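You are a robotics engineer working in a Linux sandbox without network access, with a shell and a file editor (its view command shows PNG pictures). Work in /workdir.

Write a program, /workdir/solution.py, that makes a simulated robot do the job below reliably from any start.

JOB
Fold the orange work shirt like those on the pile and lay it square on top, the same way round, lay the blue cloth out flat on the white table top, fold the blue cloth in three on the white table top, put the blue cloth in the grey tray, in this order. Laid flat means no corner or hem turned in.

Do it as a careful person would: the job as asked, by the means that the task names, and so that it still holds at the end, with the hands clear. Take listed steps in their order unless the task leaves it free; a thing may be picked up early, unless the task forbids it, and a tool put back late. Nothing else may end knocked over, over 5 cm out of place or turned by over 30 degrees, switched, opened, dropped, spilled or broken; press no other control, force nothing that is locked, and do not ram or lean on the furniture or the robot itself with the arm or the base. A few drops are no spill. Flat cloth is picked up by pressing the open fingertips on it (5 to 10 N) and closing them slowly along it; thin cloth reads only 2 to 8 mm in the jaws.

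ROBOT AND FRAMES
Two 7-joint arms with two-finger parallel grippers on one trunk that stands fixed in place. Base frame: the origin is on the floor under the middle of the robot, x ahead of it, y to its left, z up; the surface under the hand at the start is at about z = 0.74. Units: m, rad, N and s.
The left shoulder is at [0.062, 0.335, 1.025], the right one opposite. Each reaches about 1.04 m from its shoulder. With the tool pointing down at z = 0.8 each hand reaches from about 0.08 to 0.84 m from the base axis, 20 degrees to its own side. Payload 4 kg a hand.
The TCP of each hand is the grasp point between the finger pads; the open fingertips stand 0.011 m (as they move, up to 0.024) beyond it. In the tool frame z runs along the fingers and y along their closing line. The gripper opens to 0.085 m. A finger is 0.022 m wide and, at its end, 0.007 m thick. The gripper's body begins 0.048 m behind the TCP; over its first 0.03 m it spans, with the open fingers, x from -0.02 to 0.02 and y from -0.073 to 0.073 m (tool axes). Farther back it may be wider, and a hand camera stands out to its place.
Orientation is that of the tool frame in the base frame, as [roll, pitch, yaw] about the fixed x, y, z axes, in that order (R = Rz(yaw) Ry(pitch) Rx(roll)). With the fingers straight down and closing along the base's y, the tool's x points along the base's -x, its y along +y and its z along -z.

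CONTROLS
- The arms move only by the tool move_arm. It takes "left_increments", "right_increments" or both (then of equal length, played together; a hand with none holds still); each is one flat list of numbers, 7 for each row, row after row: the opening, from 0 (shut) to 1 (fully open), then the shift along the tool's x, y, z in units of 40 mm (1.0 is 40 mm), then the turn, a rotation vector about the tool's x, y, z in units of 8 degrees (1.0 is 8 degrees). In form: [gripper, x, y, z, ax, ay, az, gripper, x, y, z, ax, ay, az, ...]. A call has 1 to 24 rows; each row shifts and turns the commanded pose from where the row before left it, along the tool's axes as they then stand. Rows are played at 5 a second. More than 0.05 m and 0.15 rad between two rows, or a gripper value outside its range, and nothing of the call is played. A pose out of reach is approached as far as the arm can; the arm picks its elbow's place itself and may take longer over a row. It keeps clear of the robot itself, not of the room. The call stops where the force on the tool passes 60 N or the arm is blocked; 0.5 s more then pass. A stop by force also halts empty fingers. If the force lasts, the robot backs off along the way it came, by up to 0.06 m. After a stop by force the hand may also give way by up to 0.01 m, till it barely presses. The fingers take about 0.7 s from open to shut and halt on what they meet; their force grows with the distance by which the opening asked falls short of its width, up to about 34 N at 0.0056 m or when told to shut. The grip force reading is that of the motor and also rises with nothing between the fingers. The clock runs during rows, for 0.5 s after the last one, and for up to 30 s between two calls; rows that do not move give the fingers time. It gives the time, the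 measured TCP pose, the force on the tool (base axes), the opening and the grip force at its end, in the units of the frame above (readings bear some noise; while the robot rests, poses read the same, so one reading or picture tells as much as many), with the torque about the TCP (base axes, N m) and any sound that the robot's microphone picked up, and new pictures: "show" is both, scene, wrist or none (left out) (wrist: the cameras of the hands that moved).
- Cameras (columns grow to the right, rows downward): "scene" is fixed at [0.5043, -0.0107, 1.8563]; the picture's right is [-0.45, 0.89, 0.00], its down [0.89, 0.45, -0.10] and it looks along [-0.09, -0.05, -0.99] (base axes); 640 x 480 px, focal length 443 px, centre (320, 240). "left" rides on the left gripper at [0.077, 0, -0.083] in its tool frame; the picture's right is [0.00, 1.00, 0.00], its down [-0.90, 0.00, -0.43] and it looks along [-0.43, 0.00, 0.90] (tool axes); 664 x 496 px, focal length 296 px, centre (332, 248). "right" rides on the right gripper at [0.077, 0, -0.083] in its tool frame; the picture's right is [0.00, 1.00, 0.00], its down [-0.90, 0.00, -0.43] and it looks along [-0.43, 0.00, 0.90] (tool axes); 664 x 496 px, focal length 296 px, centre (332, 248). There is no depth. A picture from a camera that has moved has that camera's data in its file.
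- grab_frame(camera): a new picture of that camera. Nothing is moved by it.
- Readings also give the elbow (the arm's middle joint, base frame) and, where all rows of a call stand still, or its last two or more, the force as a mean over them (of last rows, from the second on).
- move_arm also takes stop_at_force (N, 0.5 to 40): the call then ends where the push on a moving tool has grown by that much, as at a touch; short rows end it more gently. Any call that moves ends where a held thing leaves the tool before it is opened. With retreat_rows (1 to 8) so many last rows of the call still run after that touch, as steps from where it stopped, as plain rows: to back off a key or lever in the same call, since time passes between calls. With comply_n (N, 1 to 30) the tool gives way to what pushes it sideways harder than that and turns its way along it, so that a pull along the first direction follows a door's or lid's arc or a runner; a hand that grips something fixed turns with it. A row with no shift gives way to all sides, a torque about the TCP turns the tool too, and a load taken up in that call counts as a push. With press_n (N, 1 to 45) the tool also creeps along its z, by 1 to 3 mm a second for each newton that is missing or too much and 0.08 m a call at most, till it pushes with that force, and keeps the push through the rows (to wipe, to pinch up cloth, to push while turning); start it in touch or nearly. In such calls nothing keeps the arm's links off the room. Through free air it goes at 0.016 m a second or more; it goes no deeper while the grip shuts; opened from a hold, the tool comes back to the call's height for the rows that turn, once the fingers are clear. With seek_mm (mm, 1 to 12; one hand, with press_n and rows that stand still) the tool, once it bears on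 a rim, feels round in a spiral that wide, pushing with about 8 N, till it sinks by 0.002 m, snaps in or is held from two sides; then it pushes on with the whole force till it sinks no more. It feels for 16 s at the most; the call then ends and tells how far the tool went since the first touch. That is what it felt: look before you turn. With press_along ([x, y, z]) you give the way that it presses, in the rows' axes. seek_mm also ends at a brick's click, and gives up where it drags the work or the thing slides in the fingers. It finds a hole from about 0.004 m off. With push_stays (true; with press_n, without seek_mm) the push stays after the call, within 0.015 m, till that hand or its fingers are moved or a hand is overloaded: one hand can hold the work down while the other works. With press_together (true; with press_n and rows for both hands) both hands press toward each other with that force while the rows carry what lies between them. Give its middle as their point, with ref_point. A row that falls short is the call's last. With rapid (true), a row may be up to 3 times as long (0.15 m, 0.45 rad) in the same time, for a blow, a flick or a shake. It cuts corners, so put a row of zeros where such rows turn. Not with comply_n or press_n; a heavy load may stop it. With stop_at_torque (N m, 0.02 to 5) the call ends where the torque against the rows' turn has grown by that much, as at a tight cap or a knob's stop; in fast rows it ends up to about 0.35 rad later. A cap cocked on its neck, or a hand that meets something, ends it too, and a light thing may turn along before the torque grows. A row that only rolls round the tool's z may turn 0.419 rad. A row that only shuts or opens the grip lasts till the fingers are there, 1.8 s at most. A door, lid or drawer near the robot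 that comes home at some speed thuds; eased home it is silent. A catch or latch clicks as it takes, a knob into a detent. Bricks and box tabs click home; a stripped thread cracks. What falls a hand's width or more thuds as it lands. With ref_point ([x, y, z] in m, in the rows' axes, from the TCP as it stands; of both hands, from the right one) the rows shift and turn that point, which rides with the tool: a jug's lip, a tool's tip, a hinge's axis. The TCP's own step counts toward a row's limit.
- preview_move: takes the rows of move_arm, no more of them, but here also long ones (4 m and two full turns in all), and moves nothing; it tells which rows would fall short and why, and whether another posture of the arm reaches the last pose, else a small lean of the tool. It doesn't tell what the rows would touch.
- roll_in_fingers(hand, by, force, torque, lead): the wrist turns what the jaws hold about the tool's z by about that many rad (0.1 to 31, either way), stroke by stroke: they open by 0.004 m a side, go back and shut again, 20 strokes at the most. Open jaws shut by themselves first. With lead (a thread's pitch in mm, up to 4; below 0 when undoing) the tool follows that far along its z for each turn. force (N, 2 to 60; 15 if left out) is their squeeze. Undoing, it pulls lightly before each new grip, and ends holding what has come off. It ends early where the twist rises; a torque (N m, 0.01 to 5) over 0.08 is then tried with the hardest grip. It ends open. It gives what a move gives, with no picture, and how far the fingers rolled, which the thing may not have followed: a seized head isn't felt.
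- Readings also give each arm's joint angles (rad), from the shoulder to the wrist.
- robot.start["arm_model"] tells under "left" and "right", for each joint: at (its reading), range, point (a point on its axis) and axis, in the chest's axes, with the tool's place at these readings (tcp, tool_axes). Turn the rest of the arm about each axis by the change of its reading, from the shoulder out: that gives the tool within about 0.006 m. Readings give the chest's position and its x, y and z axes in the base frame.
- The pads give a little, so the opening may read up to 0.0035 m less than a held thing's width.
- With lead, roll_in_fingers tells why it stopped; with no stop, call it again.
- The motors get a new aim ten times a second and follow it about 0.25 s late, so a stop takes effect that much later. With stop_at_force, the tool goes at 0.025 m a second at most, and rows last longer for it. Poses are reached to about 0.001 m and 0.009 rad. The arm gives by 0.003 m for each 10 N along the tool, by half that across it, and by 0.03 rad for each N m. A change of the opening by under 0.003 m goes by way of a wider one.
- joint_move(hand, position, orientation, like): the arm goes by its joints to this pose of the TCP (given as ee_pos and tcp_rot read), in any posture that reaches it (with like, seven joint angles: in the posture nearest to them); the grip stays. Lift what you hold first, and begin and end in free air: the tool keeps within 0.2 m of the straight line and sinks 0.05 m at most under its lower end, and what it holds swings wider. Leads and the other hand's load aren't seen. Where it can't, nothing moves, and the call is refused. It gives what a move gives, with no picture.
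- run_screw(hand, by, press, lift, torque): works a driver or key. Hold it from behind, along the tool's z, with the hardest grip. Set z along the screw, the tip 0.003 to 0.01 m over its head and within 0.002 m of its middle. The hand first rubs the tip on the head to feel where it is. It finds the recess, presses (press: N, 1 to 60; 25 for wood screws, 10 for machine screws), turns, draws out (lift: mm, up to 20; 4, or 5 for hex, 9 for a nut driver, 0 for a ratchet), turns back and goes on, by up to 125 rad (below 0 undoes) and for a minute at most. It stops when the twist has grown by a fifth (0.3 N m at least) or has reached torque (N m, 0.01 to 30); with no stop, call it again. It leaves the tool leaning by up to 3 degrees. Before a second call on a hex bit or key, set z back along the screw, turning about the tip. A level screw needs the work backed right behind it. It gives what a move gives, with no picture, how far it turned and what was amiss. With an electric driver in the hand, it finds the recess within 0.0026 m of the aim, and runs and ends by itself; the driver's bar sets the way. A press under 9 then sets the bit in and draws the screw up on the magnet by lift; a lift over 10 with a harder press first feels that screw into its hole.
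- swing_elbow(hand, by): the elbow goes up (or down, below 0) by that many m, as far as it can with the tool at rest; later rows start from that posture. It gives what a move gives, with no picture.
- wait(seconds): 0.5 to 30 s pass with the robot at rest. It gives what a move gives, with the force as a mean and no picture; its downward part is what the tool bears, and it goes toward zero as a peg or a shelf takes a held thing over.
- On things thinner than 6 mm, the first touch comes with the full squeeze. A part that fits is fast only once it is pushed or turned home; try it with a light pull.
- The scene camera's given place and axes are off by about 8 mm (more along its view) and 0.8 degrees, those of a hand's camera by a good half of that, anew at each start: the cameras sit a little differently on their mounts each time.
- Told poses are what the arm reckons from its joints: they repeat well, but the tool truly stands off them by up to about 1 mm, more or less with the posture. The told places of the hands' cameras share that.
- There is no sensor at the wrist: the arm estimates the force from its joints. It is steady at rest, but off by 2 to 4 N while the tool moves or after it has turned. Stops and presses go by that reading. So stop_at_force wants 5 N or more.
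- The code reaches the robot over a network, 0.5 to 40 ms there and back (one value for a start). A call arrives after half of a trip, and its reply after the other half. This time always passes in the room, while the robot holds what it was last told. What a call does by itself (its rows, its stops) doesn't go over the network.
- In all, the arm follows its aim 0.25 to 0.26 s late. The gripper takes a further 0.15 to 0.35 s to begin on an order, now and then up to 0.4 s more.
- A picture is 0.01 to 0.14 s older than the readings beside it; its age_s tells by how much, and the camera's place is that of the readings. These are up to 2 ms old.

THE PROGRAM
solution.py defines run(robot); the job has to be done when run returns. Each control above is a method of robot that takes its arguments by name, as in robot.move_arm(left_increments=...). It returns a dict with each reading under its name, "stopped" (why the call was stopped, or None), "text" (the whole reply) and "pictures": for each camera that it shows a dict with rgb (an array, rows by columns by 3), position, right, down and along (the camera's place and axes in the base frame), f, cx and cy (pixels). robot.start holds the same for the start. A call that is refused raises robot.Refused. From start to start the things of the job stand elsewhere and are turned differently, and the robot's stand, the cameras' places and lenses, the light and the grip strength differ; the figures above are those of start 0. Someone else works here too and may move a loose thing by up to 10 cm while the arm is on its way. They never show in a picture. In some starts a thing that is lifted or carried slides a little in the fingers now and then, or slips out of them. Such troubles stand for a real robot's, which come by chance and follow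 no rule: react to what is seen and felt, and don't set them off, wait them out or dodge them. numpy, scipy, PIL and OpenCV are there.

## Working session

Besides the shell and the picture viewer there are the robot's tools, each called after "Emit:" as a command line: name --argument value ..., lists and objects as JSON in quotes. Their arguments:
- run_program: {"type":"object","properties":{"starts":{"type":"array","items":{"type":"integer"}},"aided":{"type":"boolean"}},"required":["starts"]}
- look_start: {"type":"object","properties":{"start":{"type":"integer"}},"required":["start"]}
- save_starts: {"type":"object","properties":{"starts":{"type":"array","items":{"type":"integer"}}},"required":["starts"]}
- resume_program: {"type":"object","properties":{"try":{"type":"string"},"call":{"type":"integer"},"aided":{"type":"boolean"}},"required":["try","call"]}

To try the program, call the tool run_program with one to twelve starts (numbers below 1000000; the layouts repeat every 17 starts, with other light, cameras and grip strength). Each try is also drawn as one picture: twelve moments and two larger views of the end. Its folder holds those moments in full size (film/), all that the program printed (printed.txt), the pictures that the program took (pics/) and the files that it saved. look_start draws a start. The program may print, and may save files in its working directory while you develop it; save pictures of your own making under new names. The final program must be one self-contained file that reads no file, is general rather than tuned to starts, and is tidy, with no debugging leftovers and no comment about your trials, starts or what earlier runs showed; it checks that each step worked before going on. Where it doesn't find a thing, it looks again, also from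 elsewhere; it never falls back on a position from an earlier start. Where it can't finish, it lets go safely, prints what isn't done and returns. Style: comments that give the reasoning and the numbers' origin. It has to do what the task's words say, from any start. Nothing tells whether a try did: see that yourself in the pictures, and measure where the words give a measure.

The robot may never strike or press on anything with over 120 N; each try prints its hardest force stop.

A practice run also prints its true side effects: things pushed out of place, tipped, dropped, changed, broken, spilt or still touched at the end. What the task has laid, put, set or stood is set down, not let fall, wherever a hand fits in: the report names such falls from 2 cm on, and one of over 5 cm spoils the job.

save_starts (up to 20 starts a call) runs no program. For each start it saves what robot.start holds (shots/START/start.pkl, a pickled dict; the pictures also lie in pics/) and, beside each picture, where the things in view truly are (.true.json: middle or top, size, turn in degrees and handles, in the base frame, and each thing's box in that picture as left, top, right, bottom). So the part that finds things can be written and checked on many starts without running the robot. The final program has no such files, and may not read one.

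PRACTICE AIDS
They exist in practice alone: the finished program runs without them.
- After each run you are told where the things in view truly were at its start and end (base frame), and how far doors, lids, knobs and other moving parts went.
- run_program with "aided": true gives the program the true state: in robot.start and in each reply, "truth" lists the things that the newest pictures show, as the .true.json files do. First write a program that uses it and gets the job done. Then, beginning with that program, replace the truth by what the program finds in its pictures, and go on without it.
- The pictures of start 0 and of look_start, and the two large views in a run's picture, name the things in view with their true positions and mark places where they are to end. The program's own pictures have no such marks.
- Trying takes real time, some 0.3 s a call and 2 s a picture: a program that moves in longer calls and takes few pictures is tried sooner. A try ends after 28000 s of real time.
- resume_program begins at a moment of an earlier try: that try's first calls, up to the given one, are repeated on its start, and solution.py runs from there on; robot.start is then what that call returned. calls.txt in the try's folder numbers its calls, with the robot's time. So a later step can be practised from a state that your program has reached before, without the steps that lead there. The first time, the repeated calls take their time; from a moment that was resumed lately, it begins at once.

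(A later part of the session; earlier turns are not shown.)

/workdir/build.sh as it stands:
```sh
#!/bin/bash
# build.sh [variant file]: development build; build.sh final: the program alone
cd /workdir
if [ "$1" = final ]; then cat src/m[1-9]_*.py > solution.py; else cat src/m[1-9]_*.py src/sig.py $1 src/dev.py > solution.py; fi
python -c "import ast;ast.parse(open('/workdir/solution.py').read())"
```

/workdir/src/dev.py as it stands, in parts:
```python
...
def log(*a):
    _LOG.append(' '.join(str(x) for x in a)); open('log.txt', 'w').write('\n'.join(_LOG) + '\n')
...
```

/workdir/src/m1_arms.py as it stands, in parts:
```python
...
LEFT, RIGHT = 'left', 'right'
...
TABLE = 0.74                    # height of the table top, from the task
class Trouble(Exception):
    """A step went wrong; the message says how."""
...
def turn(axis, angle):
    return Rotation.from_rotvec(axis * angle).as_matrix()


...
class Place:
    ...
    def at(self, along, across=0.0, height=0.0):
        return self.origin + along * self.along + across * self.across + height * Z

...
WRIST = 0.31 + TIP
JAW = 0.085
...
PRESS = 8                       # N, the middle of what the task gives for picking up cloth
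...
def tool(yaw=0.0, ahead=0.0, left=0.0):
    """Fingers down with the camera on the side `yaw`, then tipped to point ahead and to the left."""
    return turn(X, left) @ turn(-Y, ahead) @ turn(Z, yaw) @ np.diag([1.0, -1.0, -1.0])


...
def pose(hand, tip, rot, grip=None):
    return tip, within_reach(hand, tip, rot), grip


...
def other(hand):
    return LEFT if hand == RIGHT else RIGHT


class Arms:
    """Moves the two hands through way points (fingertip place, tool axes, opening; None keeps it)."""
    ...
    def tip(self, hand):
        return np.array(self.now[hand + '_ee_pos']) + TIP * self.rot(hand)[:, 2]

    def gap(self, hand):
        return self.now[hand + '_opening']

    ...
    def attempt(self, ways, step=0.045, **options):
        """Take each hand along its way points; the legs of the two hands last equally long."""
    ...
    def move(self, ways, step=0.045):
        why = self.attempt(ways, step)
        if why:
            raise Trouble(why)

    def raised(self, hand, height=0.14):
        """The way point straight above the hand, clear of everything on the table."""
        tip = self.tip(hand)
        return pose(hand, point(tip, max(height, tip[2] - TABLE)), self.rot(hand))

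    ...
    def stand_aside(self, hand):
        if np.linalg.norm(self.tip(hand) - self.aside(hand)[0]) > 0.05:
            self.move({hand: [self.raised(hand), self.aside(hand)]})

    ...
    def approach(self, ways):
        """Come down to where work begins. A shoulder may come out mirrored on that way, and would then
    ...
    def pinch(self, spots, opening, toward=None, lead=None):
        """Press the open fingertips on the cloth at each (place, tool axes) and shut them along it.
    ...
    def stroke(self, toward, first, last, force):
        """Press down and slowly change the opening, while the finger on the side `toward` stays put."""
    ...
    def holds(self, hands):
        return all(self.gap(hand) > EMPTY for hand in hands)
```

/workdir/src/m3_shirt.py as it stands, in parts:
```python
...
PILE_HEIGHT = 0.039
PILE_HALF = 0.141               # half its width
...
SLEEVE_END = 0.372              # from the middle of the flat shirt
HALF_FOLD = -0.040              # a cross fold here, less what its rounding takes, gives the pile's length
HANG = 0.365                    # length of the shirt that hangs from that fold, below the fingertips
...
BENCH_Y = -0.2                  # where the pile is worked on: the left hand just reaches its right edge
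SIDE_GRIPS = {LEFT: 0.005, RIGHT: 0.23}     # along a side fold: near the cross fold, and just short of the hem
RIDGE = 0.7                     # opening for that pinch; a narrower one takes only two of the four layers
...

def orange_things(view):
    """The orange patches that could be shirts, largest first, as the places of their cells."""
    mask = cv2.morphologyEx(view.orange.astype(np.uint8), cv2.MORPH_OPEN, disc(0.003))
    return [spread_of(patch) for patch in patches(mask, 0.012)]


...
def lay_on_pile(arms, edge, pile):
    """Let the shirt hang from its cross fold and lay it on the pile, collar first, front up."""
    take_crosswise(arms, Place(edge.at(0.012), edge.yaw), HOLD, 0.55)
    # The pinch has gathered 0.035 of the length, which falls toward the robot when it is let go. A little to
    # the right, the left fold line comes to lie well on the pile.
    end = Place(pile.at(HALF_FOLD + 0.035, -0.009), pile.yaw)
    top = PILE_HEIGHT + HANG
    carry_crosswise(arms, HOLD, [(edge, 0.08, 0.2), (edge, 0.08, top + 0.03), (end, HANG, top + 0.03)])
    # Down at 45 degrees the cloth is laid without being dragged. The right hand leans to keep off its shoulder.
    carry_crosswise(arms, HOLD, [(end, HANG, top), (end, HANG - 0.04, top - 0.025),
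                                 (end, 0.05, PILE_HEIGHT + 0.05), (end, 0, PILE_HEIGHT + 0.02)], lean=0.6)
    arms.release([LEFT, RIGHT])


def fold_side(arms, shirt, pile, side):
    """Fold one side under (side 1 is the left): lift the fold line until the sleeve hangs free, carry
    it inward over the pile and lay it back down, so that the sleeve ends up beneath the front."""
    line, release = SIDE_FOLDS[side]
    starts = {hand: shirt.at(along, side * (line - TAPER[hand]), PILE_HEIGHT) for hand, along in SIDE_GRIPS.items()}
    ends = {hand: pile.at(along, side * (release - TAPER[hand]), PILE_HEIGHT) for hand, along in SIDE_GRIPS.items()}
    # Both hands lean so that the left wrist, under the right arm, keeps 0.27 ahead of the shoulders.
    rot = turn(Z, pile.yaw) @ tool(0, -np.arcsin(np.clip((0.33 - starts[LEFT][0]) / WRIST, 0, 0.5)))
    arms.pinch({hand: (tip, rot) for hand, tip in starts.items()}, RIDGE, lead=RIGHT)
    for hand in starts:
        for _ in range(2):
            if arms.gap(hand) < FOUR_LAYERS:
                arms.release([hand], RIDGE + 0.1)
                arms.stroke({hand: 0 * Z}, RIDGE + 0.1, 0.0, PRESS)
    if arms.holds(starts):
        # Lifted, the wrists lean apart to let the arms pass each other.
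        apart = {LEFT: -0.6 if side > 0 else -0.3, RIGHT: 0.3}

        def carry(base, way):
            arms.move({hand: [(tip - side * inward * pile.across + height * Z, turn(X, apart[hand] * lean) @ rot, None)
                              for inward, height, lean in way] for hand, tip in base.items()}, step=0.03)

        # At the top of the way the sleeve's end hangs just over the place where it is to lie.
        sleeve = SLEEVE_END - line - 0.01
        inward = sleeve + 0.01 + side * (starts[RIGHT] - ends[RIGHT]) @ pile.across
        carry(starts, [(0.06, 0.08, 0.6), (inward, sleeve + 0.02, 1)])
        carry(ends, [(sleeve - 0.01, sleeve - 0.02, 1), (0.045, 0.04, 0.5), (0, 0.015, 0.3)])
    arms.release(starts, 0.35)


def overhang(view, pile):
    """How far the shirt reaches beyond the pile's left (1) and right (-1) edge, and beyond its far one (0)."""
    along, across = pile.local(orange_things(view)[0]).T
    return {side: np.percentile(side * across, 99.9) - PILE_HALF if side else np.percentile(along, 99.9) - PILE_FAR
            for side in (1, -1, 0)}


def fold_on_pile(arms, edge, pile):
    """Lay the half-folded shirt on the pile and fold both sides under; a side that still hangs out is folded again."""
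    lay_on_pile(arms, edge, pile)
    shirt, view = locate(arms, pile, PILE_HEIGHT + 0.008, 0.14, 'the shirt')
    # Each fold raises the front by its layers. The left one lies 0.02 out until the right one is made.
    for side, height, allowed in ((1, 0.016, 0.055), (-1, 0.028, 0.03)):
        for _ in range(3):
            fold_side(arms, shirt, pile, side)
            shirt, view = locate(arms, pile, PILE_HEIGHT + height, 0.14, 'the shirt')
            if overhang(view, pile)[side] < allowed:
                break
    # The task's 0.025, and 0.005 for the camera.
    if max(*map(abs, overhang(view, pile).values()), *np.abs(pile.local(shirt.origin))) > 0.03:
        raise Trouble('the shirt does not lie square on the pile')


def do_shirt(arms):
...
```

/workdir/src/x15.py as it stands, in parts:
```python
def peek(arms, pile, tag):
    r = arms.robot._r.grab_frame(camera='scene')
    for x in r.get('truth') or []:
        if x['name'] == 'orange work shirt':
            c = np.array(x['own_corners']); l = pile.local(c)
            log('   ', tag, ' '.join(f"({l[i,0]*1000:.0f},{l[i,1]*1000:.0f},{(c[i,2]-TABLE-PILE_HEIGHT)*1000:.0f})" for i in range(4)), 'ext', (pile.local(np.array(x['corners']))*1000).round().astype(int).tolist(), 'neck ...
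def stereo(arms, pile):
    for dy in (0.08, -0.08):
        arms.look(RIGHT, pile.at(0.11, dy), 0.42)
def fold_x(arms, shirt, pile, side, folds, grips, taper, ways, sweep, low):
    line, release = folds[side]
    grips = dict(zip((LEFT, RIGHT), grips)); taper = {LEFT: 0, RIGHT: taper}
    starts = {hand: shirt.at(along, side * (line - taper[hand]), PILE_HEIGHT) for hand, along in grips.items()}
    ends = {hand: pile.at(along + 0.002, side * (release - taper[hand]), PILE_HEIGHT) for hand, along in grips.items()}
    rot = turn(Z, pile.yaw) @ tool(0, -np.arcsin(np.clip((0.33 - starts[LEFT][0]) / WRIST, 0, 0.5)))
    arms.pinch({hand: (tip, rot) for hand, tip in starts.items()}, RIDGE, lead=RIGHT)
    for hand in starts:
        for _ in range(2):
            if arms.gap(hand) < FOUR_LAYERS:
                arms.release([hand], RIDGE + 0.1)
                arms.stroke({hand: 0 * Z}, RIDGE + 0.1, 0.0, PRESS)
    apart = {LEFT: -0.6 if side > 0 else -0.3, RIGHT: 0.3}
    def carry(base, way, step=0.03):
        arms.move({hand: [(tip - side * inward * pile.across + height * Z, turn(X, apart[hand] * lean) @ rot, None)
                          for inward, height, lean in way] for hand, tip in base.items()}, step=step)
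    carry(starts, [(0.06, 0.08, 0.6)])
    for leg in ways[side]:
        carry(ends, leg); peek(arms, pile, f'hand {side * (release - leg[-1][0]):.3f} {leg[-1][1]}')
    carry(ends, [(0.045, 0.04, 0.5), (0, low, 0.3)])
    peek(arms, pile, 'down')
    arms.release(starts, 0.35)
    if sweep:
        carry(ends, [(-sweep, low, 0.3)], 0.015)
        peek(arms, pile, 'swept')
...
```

View /workdir/tmp/m.jpg

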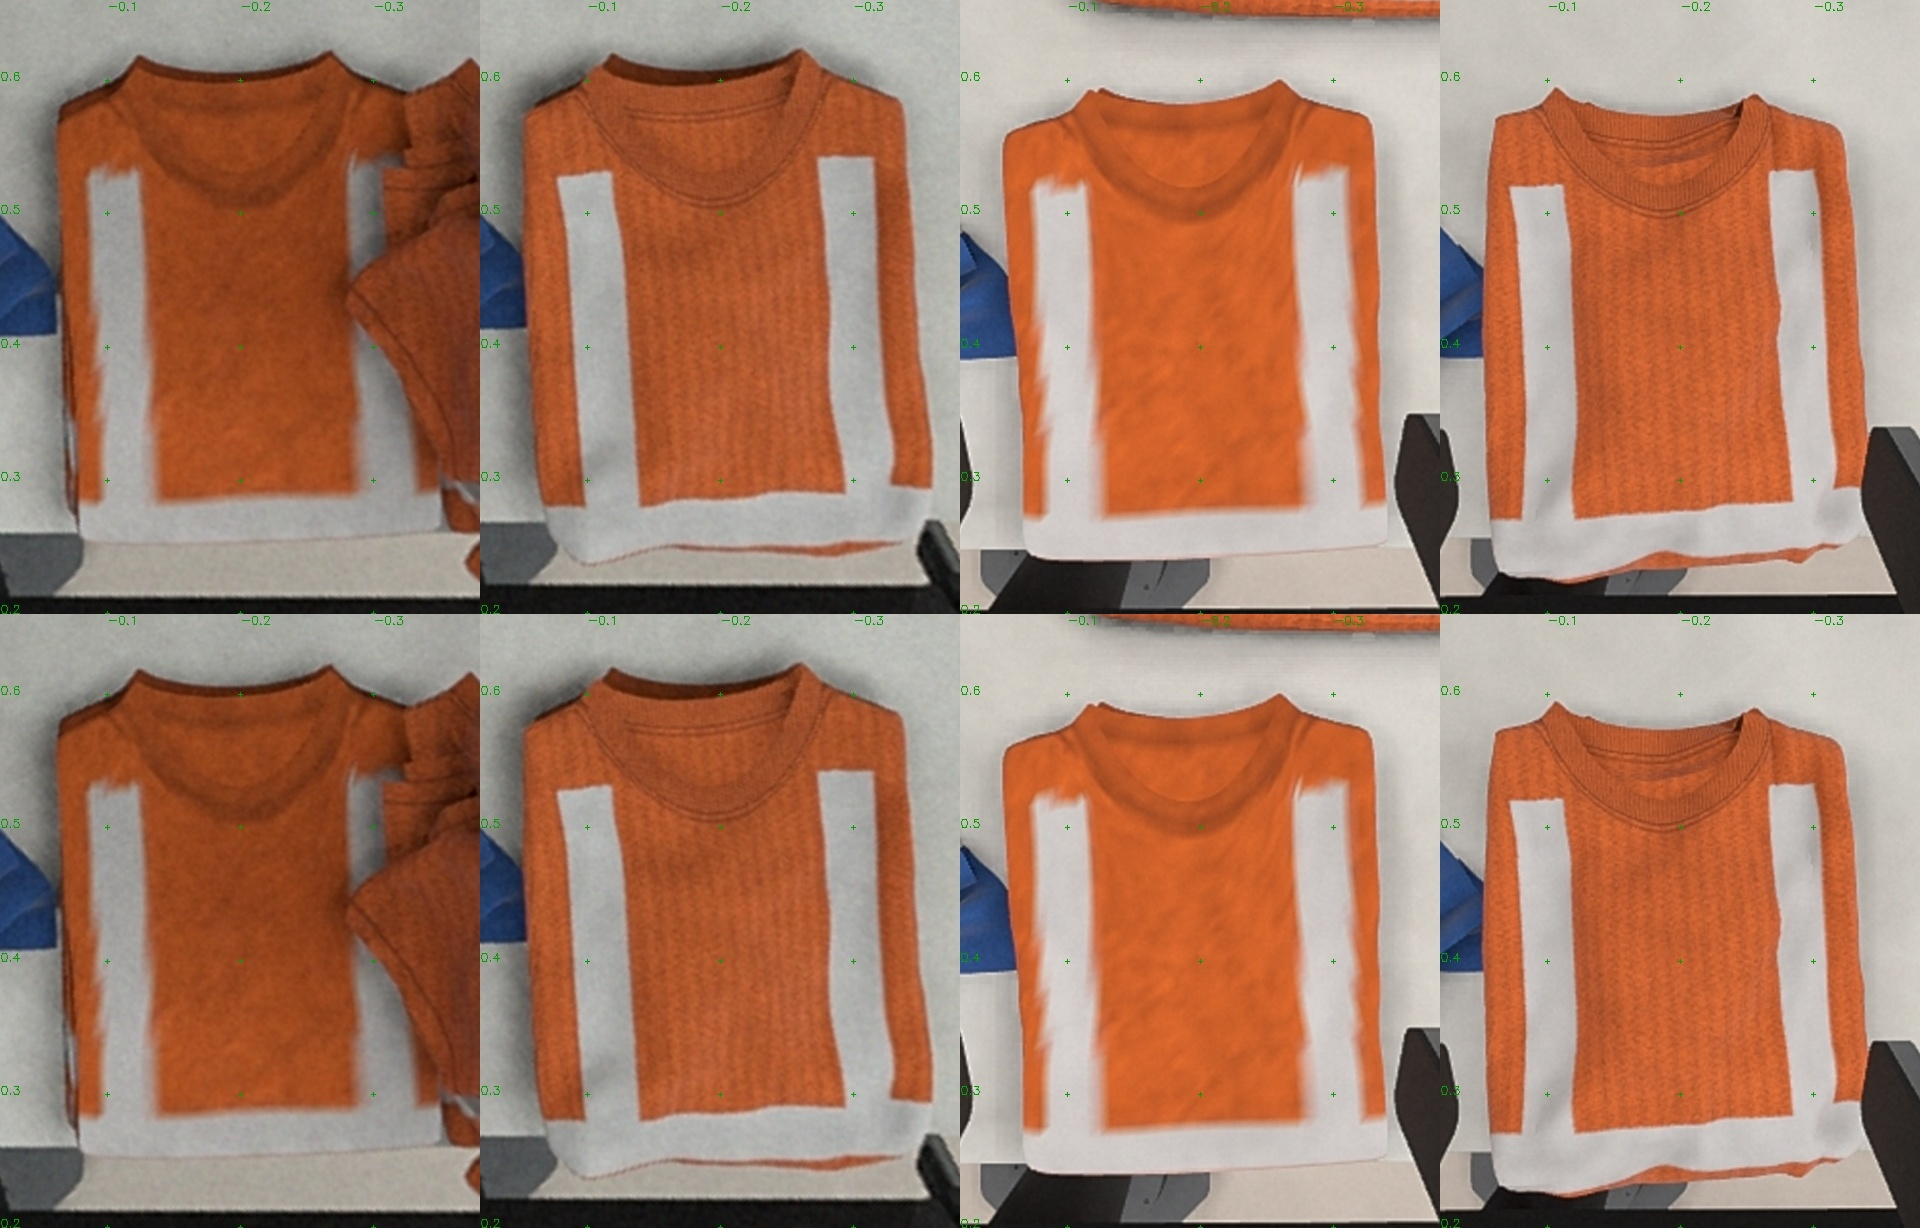

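```bash
cd /workdir && python hm.py 068/106/v08/v09:0.42:-0.2 068/106/v10/v11:0.42:-0.2 068/108/v08/v09:0.42:-0.2 068/109/v08/v09:0.42:-0.2 068/109/v10/v11:0.42:-0.2
```

```text
(no output)
```

View /workdir/tmp/m.jpg

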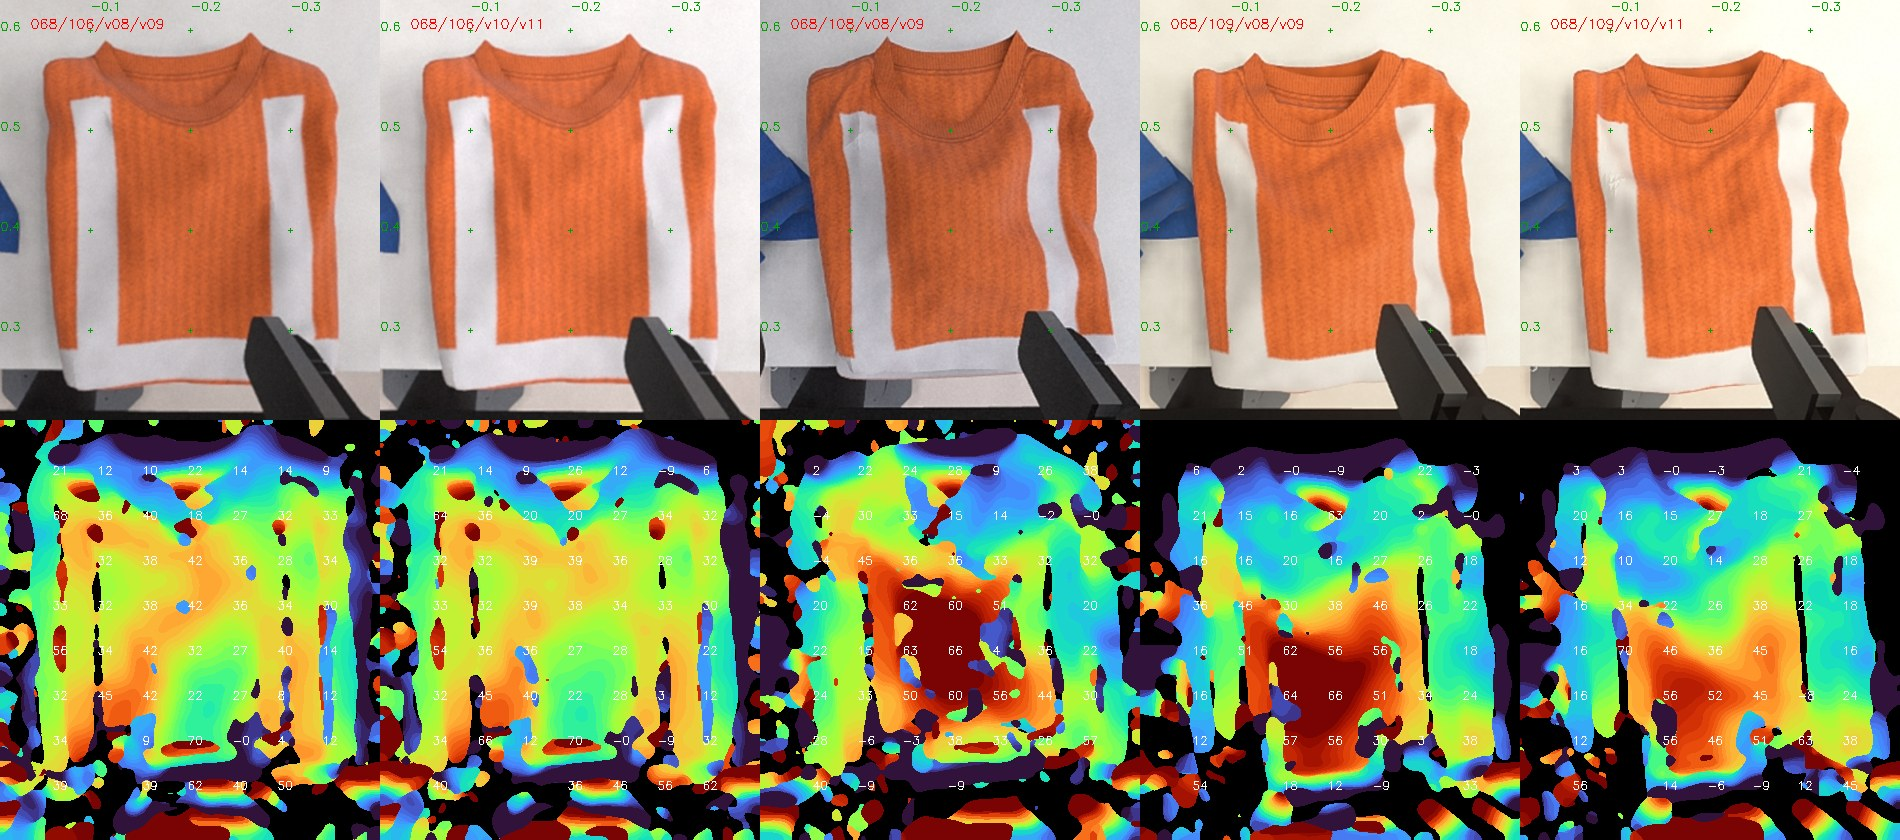

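```bash
cd /workdir && python - <<'E'
p='src/m3_shirt.py'; s=open(p).read()
s=s.replace("HALF_FOLD = -0.040 ","HALF_FOLD = -0.039 ")
a=s.index("SIDE_GRIPS ="); b=s.index("def orange_things")
s=s[:a]+'''SIDE_GRIPS = {LEFT: 0.005, RIGHT: 0.226}    # along a side fold: near the cross fold, and just short of the hem
RIDGE = 0.85                    # opening for that pinch; a narrower one hardly catches the lower two of the four layers
GATHER = RIDGE * JAW / 2        # it draws in this much cloth from each side
FOUR_LAYERS = 0.005             # the upper two alone read less than this in the jaws
# For each side fold: how far from the shirt's middle it is pinched, and how far from the pile's it is let go.
# Both fingers must stand on the pile, so the left fold is pinched too far in and laid too far out. The right
# fold then draws the front across, and the left one rolls into its place. Let go, a ridge falls 0.019 outward.
SIDE_FOLDS = {1: (0.121, 0.143), -1: (0.148, PILE_HALF - 0.019)}


'''+s[b:]
s=s.replace("pile.at(HALF_FOLD + 0.035, -0.009)","pile.at(HALF_FOLD + 0.035, -0.016)")
a=s.index("def fold_side"); b=s.index("def overhang")
s=s[:a]+'''def take_all_layers(arms, spots, rot):
    """Pinch the half-folded shirt on the pile at two spots, and lift it a little.

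    Where the lower layers are caught by the very fingertips, they slip out on that lift, and would lie
    in a lump under the fold. That hand sets down and pinches again, a little wider.
    """
    arms.pinch({hand: (tip, rot) for hand, tip in spots.items()}, RIDGE, lead=RIGHT)
    for tries_left in (3, 2, 1, 0):
        if all(arms.gap(hand) > FOUR_LAYERS for hand in spots) or not tries_left:
            arms.move({hand: [(tip + 0.07 * Z, rot, None)] for hand, tip in spots.items()}, step=0.02)
            if all(arms.gap(hand) > FOUR_LAYERS for hand in spots) or not tries_left:
                return
            arms.move({hand: [(tip + 0.012 * Z, rot, None)] for hand, tip in spots.items()}, step=0.02)
        weak = [hand for hand in spots if arms.gap(hand) <= FOUR_LAYERS]
        arms.release(weak, RIDGE + 0.08)
        arms.stroke(dict.fromkeys(weak, 0 * Z), RIDGE + 0.08, 0.0, PRESS + 2)


def fold_side(arms, shirt, pile, side):
    """Fold one side under (side 1 is the left): lift the fold line until the sleeve hangs free, carry
    it inward over the pile and lay it back down, so that the sleeve ends up beneath the front."""
    line, release = SIDE_FOLDS[side]
    starts = {hand: shirt.at(along, side * line, PILE_HEIGHT) for hand, along in SIDE_GRIPS.items()}
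    # The right fold draws the left one about 0.006 toward the robot, so that is laid as much ahead.
    ends = {hand: pile.at(along + 0.006 * (side > 0), side * release, PILE_HEIGHT) for hand, along in SIDE_GRIPS.items()}
    # Both hands lean so that the left wrist, under the right arm, keeps 0.27 ahead of the shoulders.
    rot = turn(Z, pile.yaw) @ tool(0, -np.arcsin(np.clip((0.33 - starts[LEFT][0]) / WRIST, 0, 0.5)))
    take_all_layers(arms, starts, rot)
    # The hanging sleeve flares 0.06 outward, and set straight down it would curl under. So it is carried
    # past its place, lowered until its end touches, and dragged. The second one comes to lie on the first.
    sleeve = SLEEVE_END - line - GATHER
    touch = sleeve - 0.02 + 0.012 * (side < 0)
    way = [(0.09, 0.12, 0.7), (sleeve + 0.025, touch + 0.04, 1), (sleeve + 0.095, touch + 0.03, 1),
           (sleeve + 0.095, touch, 1), (sleeve - 0.02, touch - 0.006, 1), (0.045, 0.04, 0.5), (0, 0.015, 0.3)]
    if not arms.holds(ends):
        way = [(0.03, 0.03, 0)]
    # Lifted, the wrists lean apart to let the arms pass each other.
    apart = {LEFT: -0.6 if side > 0 else -0.3, RIGHT: 0.3}
    arms.move({hand: [(tip - side * inward * pile.across + height * Z, turn(X, apart[hand] * lean) @ rot, None)
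                      for inward, height, lean in way] for hand, tip in ends.items()}, step=0.03)
    arms.holds(ends)  #DEV
    arms.release(ends, 0.35)


def pat_flat(arms, pile):
    """Press down the middle of the folded shirt, where the sleeves lie loosely on each other."""
    arms.stand_aside(LEFT)
    for along in (0.17, 0.11, 0.05):
        above, on = (pose(RIGHT, pile.at(along, 0, PILE_HEIGHT + height), tool(pile.yaw), 0.5) for height in (0.08, 0.03))
        arms.approach({RIGHT: [arms.raised(RIGHT, PILE_HEIGHT + 0.08), above, on]})
        arms.attempt({RIGHT: [(None, None, None)] * 8}, press_n=12)


'''+s[b:]
s=s.replace('''            if overhang(view, pile)[side] < allowed:
                break
''','''            if overhang(view, pile)[side] < allowed:
                break
''')
s=s.replace('''        raise Trouble('the shirt does not lie square on the pile')
''','''        raise Trouble('the shirt does not lie square on the pile')
    pat_flat(arms, pile)
''')
open(p,'w').write(s)

s=open('/workdir/src/x15.py').read()
s=s[:s.index('def fold_x')]
s+='''
_fs, _pf, _tal = fold_side, pat_flat, take_all_layers
def fold_side(arms, shirt, pile, side):
    peek(arms, pile, 'before'); _fs(arms, shirt, pile, side); peek(arms, pile, 'FOLDED')
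def pat_flat(arms, pile):
    _pf(arms, pile); stereo(arms, pile); peek(arms, pile, 'PATTED'); raise KeyError('end')
_mv = Arms.move
def _mv2(self, ways, step=0.045):
    _mv(self, ways, step)
    if step in (0.02, 0.03) and len(ways) == 2: log('  moved', round(self.tip(RIGHT)[2] - TABLE - PILE_HEIGHT, 3), [round(self.gap(h) * 1000, 1) for h in ways])
Arms.move = _mv2
'''
open('/workdir/src/x17.py','w').write(s)
E
./build.sh src/x17.py; cat > sh.sh <<'E'
#!/bin/bash
for d in runs/$1_*; do echo == $d; sed -n '/lay_on_pile/,$p' $d/log.txt | grep -v "^  v\|locate\|File\|^    [a-z(_]*(\|\^\|Trace\|^$\|fold_side\|holds\|raise\|pile = \|KeyError" | cut -c1-${2:-170}; done
E
chmod +x sh.sh
```

```text
(no output)
```

Emit:
run_program --starts '[108,109,101,103]' --aided true

```text
start 108: the program ran to its end; ended at 204 s after 62 calls; force stops 0; side effects: wash pile was pushed out of place; picture: runs/069_start108/film.png
truly, at the start (base frame, m): orange work shirt middle [0.645, -0.35, 0.742], its own corners (two of the hem, then the upper outer ends) [[0.278, -0.101, 0.742], [0.278, -0.599, 0.742], [0.827, -0.712, 0.741], [0.827, 0.012, 0.741]], the middle of its top edge [0.959, -0.35, 0.742], 100% lying open; blue cloth middle [0.419, 0.057, 0.753], its own corners [[0.337, 0.132, 0.742], [0.384, 0.055, 0.741], [0.396, -0.066, 0.741], [0.552, 0.037, 0.741]], 43% lying open; white table top top [0.63, -0.35, 0.74], turned -90.0 degrees; wash tray top [0.715, 0.128, 0.744], turned -5.0 degrees; grey tray middle [0.715, 0.128, 0.757], turned -5.0 degrees
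truly, at the end (base frame, m): orange work shirt middle [0.413, -0.217, 0.79], its own corners (two of the hem, then the upper outer ends) [[0.577, -0.154, 0.781], [0.564, -0.293, 0.781], [0.456, -0.177, 0.785], [0.457, -0.25, 0.78]], the middle of its top edge [0.589, -0.207, 0.781], 30% lying open; blue cloth middle [0.415, 0.056, 0.752], its own corners [[0.337, 0.132, 0.743], [0.385, 0.055, 0.741], [0.395, -0.067, 0.741], [0.547, 0.033, 0.741]], 42% lying open; white table top top [0.63, -0.35, 0.74], turned -90.0 degrees; wash tray top [0.715, 0.128, 0.744], turned -5.0 degrees; folded orange work shirt middle [0.424, -0.204, 0.769], turned -88.0 degrees
CRASH n_pile
    pat_flat(arms, pile)
    ~~~~~~~~^^^^^^^^^^^^
  File "solution.py", line 1259, in pat_flat
    _pf(arms, pile); stereo(arms, pile); peek(arms, pile, 'PATTED'); raise KeyError('end')
                                                                     ^^^^^^^^^^^^^^^^^^^^^
KeyError: 'end'

start 109: the program ran to its end; ended at 189 s after 59 calls; force stops 0; side effects: wash pile was pushed out of place; picture: runs/069_start109/film.png
truly, at the start (base frame, m): orange work shirt middle [0.645, -0.35, 0.742], its own corners (two of the hem, then the upper outer ends) [[0.278, -0.101, 0.742], [0.278, -0.599, 0.742], [0.827, -0.712, 0.741], [0.827, 0.012, 0.741]], the middle of its top edge [0.959, -0.35, 0.742], 100% lying open; blue cloth middle [0.419, 0.057, 0.753], its own corners [[0.337, 0.132, 0.742], [0.384, 0.055, 0.741], [0.396, -0.066, 0.741], [0.552, 0.037, 0.741]], 43% lying open; white table top top [0.63, -0.35, 0.74], turned -90.0 degrees; wash tray top [0.695, 0.262, 0.744], turned 43.0 degrees; grey tray middle [0.695, 0.262, 0.757], turned 43.0 degrees
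truly, at the end (base frame, m): orange work shirt middle [0.411, -0.202, 0.789], its own corners (two of the hem, then the upper outer ends) [[0.572, -0.146, 0.781], [0.552, -0.229, 0.78], [0.444, -0.155, 0.788], [0.475, -0.244, 0.78]], the middle of its top edge [0.586, -0.199, 0.781], 29% lying open; blue cloth middle [0.414, 0.057, 0.752], its own corners [[0.337, 0.132, 0.742], [0.384, 0.057, 0.741], [0.396, -0.064, 0.741], [0.546, 0.033, 0.741]], 42% lying open; white table top top [0.63, -0.35, 0.74], turned -90.0 degrees; wash tray top [0.695, 0.262, 0.744], turned 43.0 degrees; folded orange work shirt middle [0.422, -0.2, 0.769], turned -87.0 degrees; folded orange work shirt middle [0.438, -0.2, 0.749], turned -89.0 degrees; grey tray middle [0.695, 0.262, 0.757], turned 43.0 degrees
CRASH n_pile
    pat_flat(arms, pile)
    ~~~~~~~~^^^^^^^^^^^^
  File "solution.py", line 1259, in pat_flat
    _pf(arms, pile); stereo(arms, pile); peek(arms, pile, 'PATTED'); raise KeyError('end')
                                                                     ^^^^^^^^^^^^^^^^^^^^^
KeyError: 'end'

start 101: the program ran to its end; ended at 197 s after 59 calls; force stops 0; side effects: wash pile was pushed out of place; picture: runs/069_start101/film.png
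truly, at the start (base frame, m): orange work shirt middle [0.595, -0.35, 0.742], its own corners (two of the hem, then the upper outer ends) [[0.228, -0.101, 0.742], [0.228, -0.599, 0.742], [0.777, -0.712, 0.741], [0.777, 0.012, 0.741]], the middle of its top edge [0.909, -0.35, 0.742], 100% lying open; blue cloth middle [0.369, 0.057, 0.753], its own corners [[0.287, 0.132, 0.742], [0.334, 0.055, 0.741], [0.346, -0.066, 0.741], [0.502, 0.037, 0.741]], 43% lying open; white table top top [0.58, -0.35, 0.74], turned -90.0 degrees; wash tray top [0.561, 0.213, 0.744], turned 97.0 degrees; grey tray middle [0.561, 0.213, 0.757], turned 97.0 degrees
truly, at the end (base frame, m): orange work shirt middle [0.356, -0.209, 0.79], its own corners (two of the hem, then the upper outer ends) [[0.506, -0.144, 0.781], [0.48, -0.217, 0.781], [0.396, -0.162, 0.79], [0.423, -0.245, 0.78]], the middle of its top edge [0.538, -0.202, 0.781], 30% lying open; blue cloth middle [0.362, 0.056, 0.752], its own corners [[0.286, 0.131, 0.742], [0.334, 0.055, 0.741], [0.342, -0.066, 0.741], [0.494, 0.033, 0.741]], 42% lying open; white table top top [0.58, -0.35, 0.74], turned -90.0 degrees; wash tray top [0.561, 0.213, 0.744], turned 97.0 degrees; folded orange work shirt middle [0.375, -0.202, 0.769], turned -87.0 degrees; folded orange work shirt middle [0.391, -0.202, 0.749], turned -89.0 degrees; grey tray middle [0.561, 0.213, 0.757], turned 97.0 degrees
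CRASH n_pile
    pat_flat(arms, pile)
    ~~~~~~~~^^^^^^^^^^^^
  File "solution.py", line 1259, in pat_flat
    _pf(arms, pile); stereo(arms, pile); peek(arms, pile, 'PATTED'); raise KeyError('end')
                                                                     ^^^^^^^^^^^^^^^^^^^^^
KeyError: 'end'

start 103: the program ran to its end; ended at 178 s after 59 calls; force stops 0; side effects: wash pile was pushed out of place; picture: runs/069_start103/film.png
truly, at the start (base frame, m): orange work shirt middle [0.645, -0.15, 0.742], its own corners (two of the hem, then the upper outer ends) [[0.278, 0.099, 0.742], [0.278, -0.399, 0.742], [0.827, -0.512, 0.741], [0.827, 0.212, 0.741]], the middle of its top edge [0.959, -0.15, 0.742], 100% lying open; blue cloth middle [0.418, 0.257, 0.754], its own corners [[0.337, 0.332, 0.742], [0.384, 0.255, 0.741], [0.396, 0.134, 0.741], [0.492, 0.234, 0.787]], 39% lying open; white table top top [0.63, -0.15, 0.74], turned -90.0 degrees; wash tray top [0.58, 0.33, 0.744], turned -90.0 degrees; grey tray middle [0.58, 0.33, 0.757], turned -90.0 degrees
truly, at the end (base frame, m): orange work shirt middle [0.411, -0.206, 0.791], its own corners (two of the hem, then the upper outer ends) [[0.55, -0.164, 0.781], [0.535, -0.236, 0.789], [0.457, -0.165, 0.79], [0.446, -0.227, 0.78]], the middle of its top edge [0.597, -0.195, 0.781], 30% lying open; blue cloth middle [0.418, 0.257, 0.754], its own corners [[0.337, 0.332, 0.742], [0.384, 0.255, 0.741], [0.396, 0.134, 0.741], [0.492, 0.234, 0.787]], 39% lying open; white table top top [0.63, -0.15, 0.74], turned -90.0 degrees; wash tray top [0.58, 0.33, 0.744], turned -90.0 degrees; grey tray middle [0.58, 0.33, 0.757], turned -90.0 degrees; folded orange work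 shirt middle [0.431, -0.199, 0.769], turned -88.0 degrees; folded orange work shirt middle [0.447, -0.202, 0.749], turned -90.0 degrees
CRASH n_pile
    pat_flat(arms, pile)
    ~~~~~~~~^^^^^^^^^^^^
  File "solution.py", line 1259, in pat_flat
    _pf(arms, pile); stereo(arms, pile); peek(arms, pile, 'PATTED'); raise KeyError('end')
                                                                     ^^^^^^^^^^^^^^^^^^^^^
KeyError: 'end'
```

```bash
cd /workdir; ./sh.sh 069; python hm.py 069/108/v09/v10:0.42:-0.2 069/109/v09/v10:0.42:-0.2 069/101/v09/v10:0.37:-0.2 069/103/v09/v10:0.42:-0.2
```

```text
== runs/069_start101
[113s c26] lay_on_pile (P(0.618,-0.347,-0.5),P(0.234,-0.210,3.8)) -> None
    before (264,190,-37) (235,-192,-36) (219,-238,-38) (180,222,-34) ext [[222, 259], [-29, 216], [-9, -250], [235, -299]] neck [324.  -8.] top 17 [33.7, 85.3]
  stroke 0.85>0.00 l[0.241, -0.111, 0.786] gap 6.5 r[0.462, -0.085, 0.787] gap 8.2 13.1s
  moved 0.066 [5.4, 7.5]
  moved 0.015 [6.1, 7.5]
    FOLDED (278,60,2) (245,-174,-23) (206,-210,-38) (182,-47,1) ext [[297, 164], [-26, 150], [-25, -193], [219, -248]] neck [314.  52.] top 39 [29.9, 29.6]
[148s c36] overhang (.,P(0.234,-0.210,3.8)) -> {1:0.014,-1:0.075,0:0.002}
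    before (278,60,2) (245,-174,-23) (206,-210,-38) (182,-47,1) ext [[299, 170], [-27, 152], [-25, -193], [219, -248]] neck [314.  52.] top 39 [29.9, 85.3]
  stroke 0.85>0.00 l[0.258, -0.308, 0.787] gap 6.8 r[0.478, -0.289, 0.787] gap 7.5 12.4s
  moved 0.067 [6.5, 7.1]
  moved 0.015 [6.5, 7.1]
    FOLDED (276,48,2) (245,-23,2) (164,35,14) (186,-47,1) ext [[289, 143], [-31, 131], [-42, -125], [279, -146]] neck [304. -12.] top 40 [29.6, 30.3]
[181s c44] overhang (.,P(0.234,-0.210,3.8)) -> {1:-0.002,-1:0.002,0:-0.009}
[181s c44] overhang (.,P(0.234,-0.210,3.8)) -> {1:-0.002,-1:0.002,0:-0.009}
    PATTED (276,48,2) (245,-23,2) (165,37,11) (186,-47,1) ext [[289, 143], [-31, 131], [-47, -128], [280, -152]] neck [304. -12.] top 41 [29.6, 85.3]
real 1283
== runs/069_start103
[94s c26] lay_on_pile (P(0.666,-0.231,-0.5),P(0.284,-0.209,2.9)) -> None
    before (277,192,-37) (247,-222,-37) (178,-250,-37) (174,246,-38) ext [[205, 271], [-27, 212], [-31, -245], [222, -293]] neck [322. -19.] top 18 [34.4, 85.3]
  stroke 0.85>0.00 l[0.286, -0.111, 0.785] gap 8.0 r[0.506, -0.095, 0.785] gap 6.4 13.3s
  moved 0.063 [7.1, 6.0]
  moved 0.015 [7.6, 6.0]
    FOLDED (268,33,2) (243,-187,-37) (167,-220,-38) (161,-26,1) ext [[305, 156], [-21, 159], [-32, -191], [211, -240]] neck [317.  39.] top 37 [29.5, 30.0]
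[130s c36] overhang (.,P(0.284,-0.209,2.9)) -> {1:0.017,-1:0.087,0:0.007}
    before (268,33,2) (243,-187,-37) (167,-220,-38) (161,-26,1) ext [[312, 161], [-23, 165], [-32, -191], [211, -240]] neck [317.  39.] top 33 [29.5, 85.3]
  stroke 0.85>0.00 l[0.295, -0.307, 0.785] gap 8.4 r[0.518, -0.3, 0.785] gap 8.0 10.7s
  moved 0.064 [6.9, 7.1]
  moved 0.015 [7.1, 7.1]
    FOLDED (268,32,2) (249,-39,10) (175,35,11) (161,-26,1) ext [[300, 142], [-22, 141], [-27, -128], [281, -149]] neck [313.  -2.] top 40 [30.0, 30.4]
[160s c44] overhang (.,P(0.284,-0.209,2.9)) -> {1:0.000,-1:0.008,0:0.003}
[160s c44] overhang (.,P(0.284,-0.209,2.9)) -> {1:0.000,-1:0.008,0:0.003}
    PATTED (268,32,2) (249,-40,10) (175,35,11) (161,-26,1) ext [[300, 142], [-22, 140], [-30, -130], [281, -154]] neck [313.  -2.] top 42 [30.0, 85.3]
real 1167
== runs/069_start108
[110s c26] lay_on_pile (P(0.693,-0.355,0.0),P(0.282,-0.214,2.5)) -> None
    before (286,209,-37) (263,-218,-30) (166,-254,-38) (166,226,-18) ext [[286, 209], [-27, 221], [-22, -236], [195, -302]] neck [306. -21.] top 17 [33.6, 85.3]
  !c30 ['stopped in row 8 (right hand): the held thing left the tool; the commanded pose is now the measured one'] [ 0.28  -0.111  0.802] [ 0.503 -0.104  0.803]
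  !c31 ['stopped in row 13 (right hand): the held thing left the tool; the commanded pose is now the measured one'] [ 0.28  -0.112  0.808] [ 0.504 -0.105  0.809]
  moved 0.066 [8.0, 6.4]
  moved 0.017 [8.0, 6.9]
    FOLDED (298,49,2) (285,-162,-26) (174,-220,-38) (173,-44,1) ext [[304, 160], [-24, 146], [-9, -190], [215, -239]] neck [314.  54.] top 43 [30.0, 29.5]
[151s c38] overhang (.,P(0.282,-0.214,2.5)) -> {1:0.021,-1:0.080,0:0.012}
    before (298,49,2) (285,-162,-26) (174,-220,-38) (173,-44,1) ext [[311, 165], [-24, 155], [-9, -190], [215, -239]] neck [314.  54.] top 27 [30.0, 85.3]
  !c40 ['stopped in row 17 (right hand): the held thing left the tool; the commanded pose is now the measured one'] [ 0.301 -0.313  0.809] [ 0.522 -0.298  0.81 ]
  moved 0.068 [6.9, 7.6]
  moved 0.016 [6.9, 7.6]
    FOLDED (297,47,2) (278,-91,2) (175,29,7) (173,-44,1) ext [[295, 133], [-29, 124], [-30, -126], [282, -147]] neck [307.  -7.] top 46 [29.5, 29.5]
[186s c47] overhang (.,P(0.282,-0.214,2.5)) -> {1:-0.005,-1:0.017,0:0.003}
[186s c47] overhang (.,P(0.282,-0.214,2.5)) -> {1:-0.005,-1:0.017,0:0.003}
    PATTED (297,47,2) (278,-91,2) (175,29,6) (173,-44,1) ext [[295, 133], [-29, 124], [-29, -138], [282, -162]] neck [307.  -7.] top 43 [29.5, 85.3]
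real 1454
== runs/069_start109
[108s c26] lay_on_pile (P(0.683,-0.353,-0.7),P(0.279,-0.211,3.7)) -> None
    before (239,160,-37) (268,-229,-37) (162,-253,-38) (199,228,-36) ext [[222, 263], [-23, 223], [-18, -243], [268, -235]] neck [306. -27.] top 14 [34.3, 85.1]
  stroke 0.85>0.00 l[0.274, -0.108, 0.786] gap 7.9 r[0.496, -0.102, 0.786] gap 8.3 13.4s
  moved 0.066 [6.9, 7.6]
  moved 0.016 [7.6, 7.9]
    FOLDED (298,46,2) (278,-181,-37) (170,-212,-38) (193,-47,1) ext [[302, 162], [-13, 154], [-23, -188], [279, -184]] neck [312.  41.] top 35 [29.7, 30.0]
[143s c36] overhang (.,P(0.279,-0.211,3.7)) -> {1:0.019,-1:0.083,0:0.010}
    before (297,46,2) (278,-181,-37) (170,-212,-38) (193,-47,1) ext [[303, 167], [-13, 156], [-23, -188], [279, -184]] neck [312.  42.] top 31 [29.7, 84.8]
  stroke 0.85>0.00 l[0.297, -0.309, 0.785] gap 7.3 r[0.517, -0.291, 0.785] gap 8.3 10.4s
  moved 0.066 [6.3, 7.6]
  moved 0.015 [6.9, 7.9]
    FOLDED (297,45,2) (271,-36,1) (167,44,9) (193,-46,1) ext [[295, 148], [-23, 128], [-32, -122], [281, -148]] neck [307.  -8.] top 41 [29.7, 30.0]
[172s c44] overhang (.,P(0.279,-0.211,3.7)) -> {1:0.001,-1:0.004,0:0.001}
[172s c44] overhang (.,P(0.279,-0.211,3.7)) -> {1:0.001,-1:0.004,0:0.001}
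    PATTED (297,45,2) (271,-36,1) (168,45,9) (193,-46,1) ext [[295, 148], [-23, 127], [-34, -124], [283, -151]] neck [307.  -8.] top 41 [30.0, 84.8]
real 1322
```

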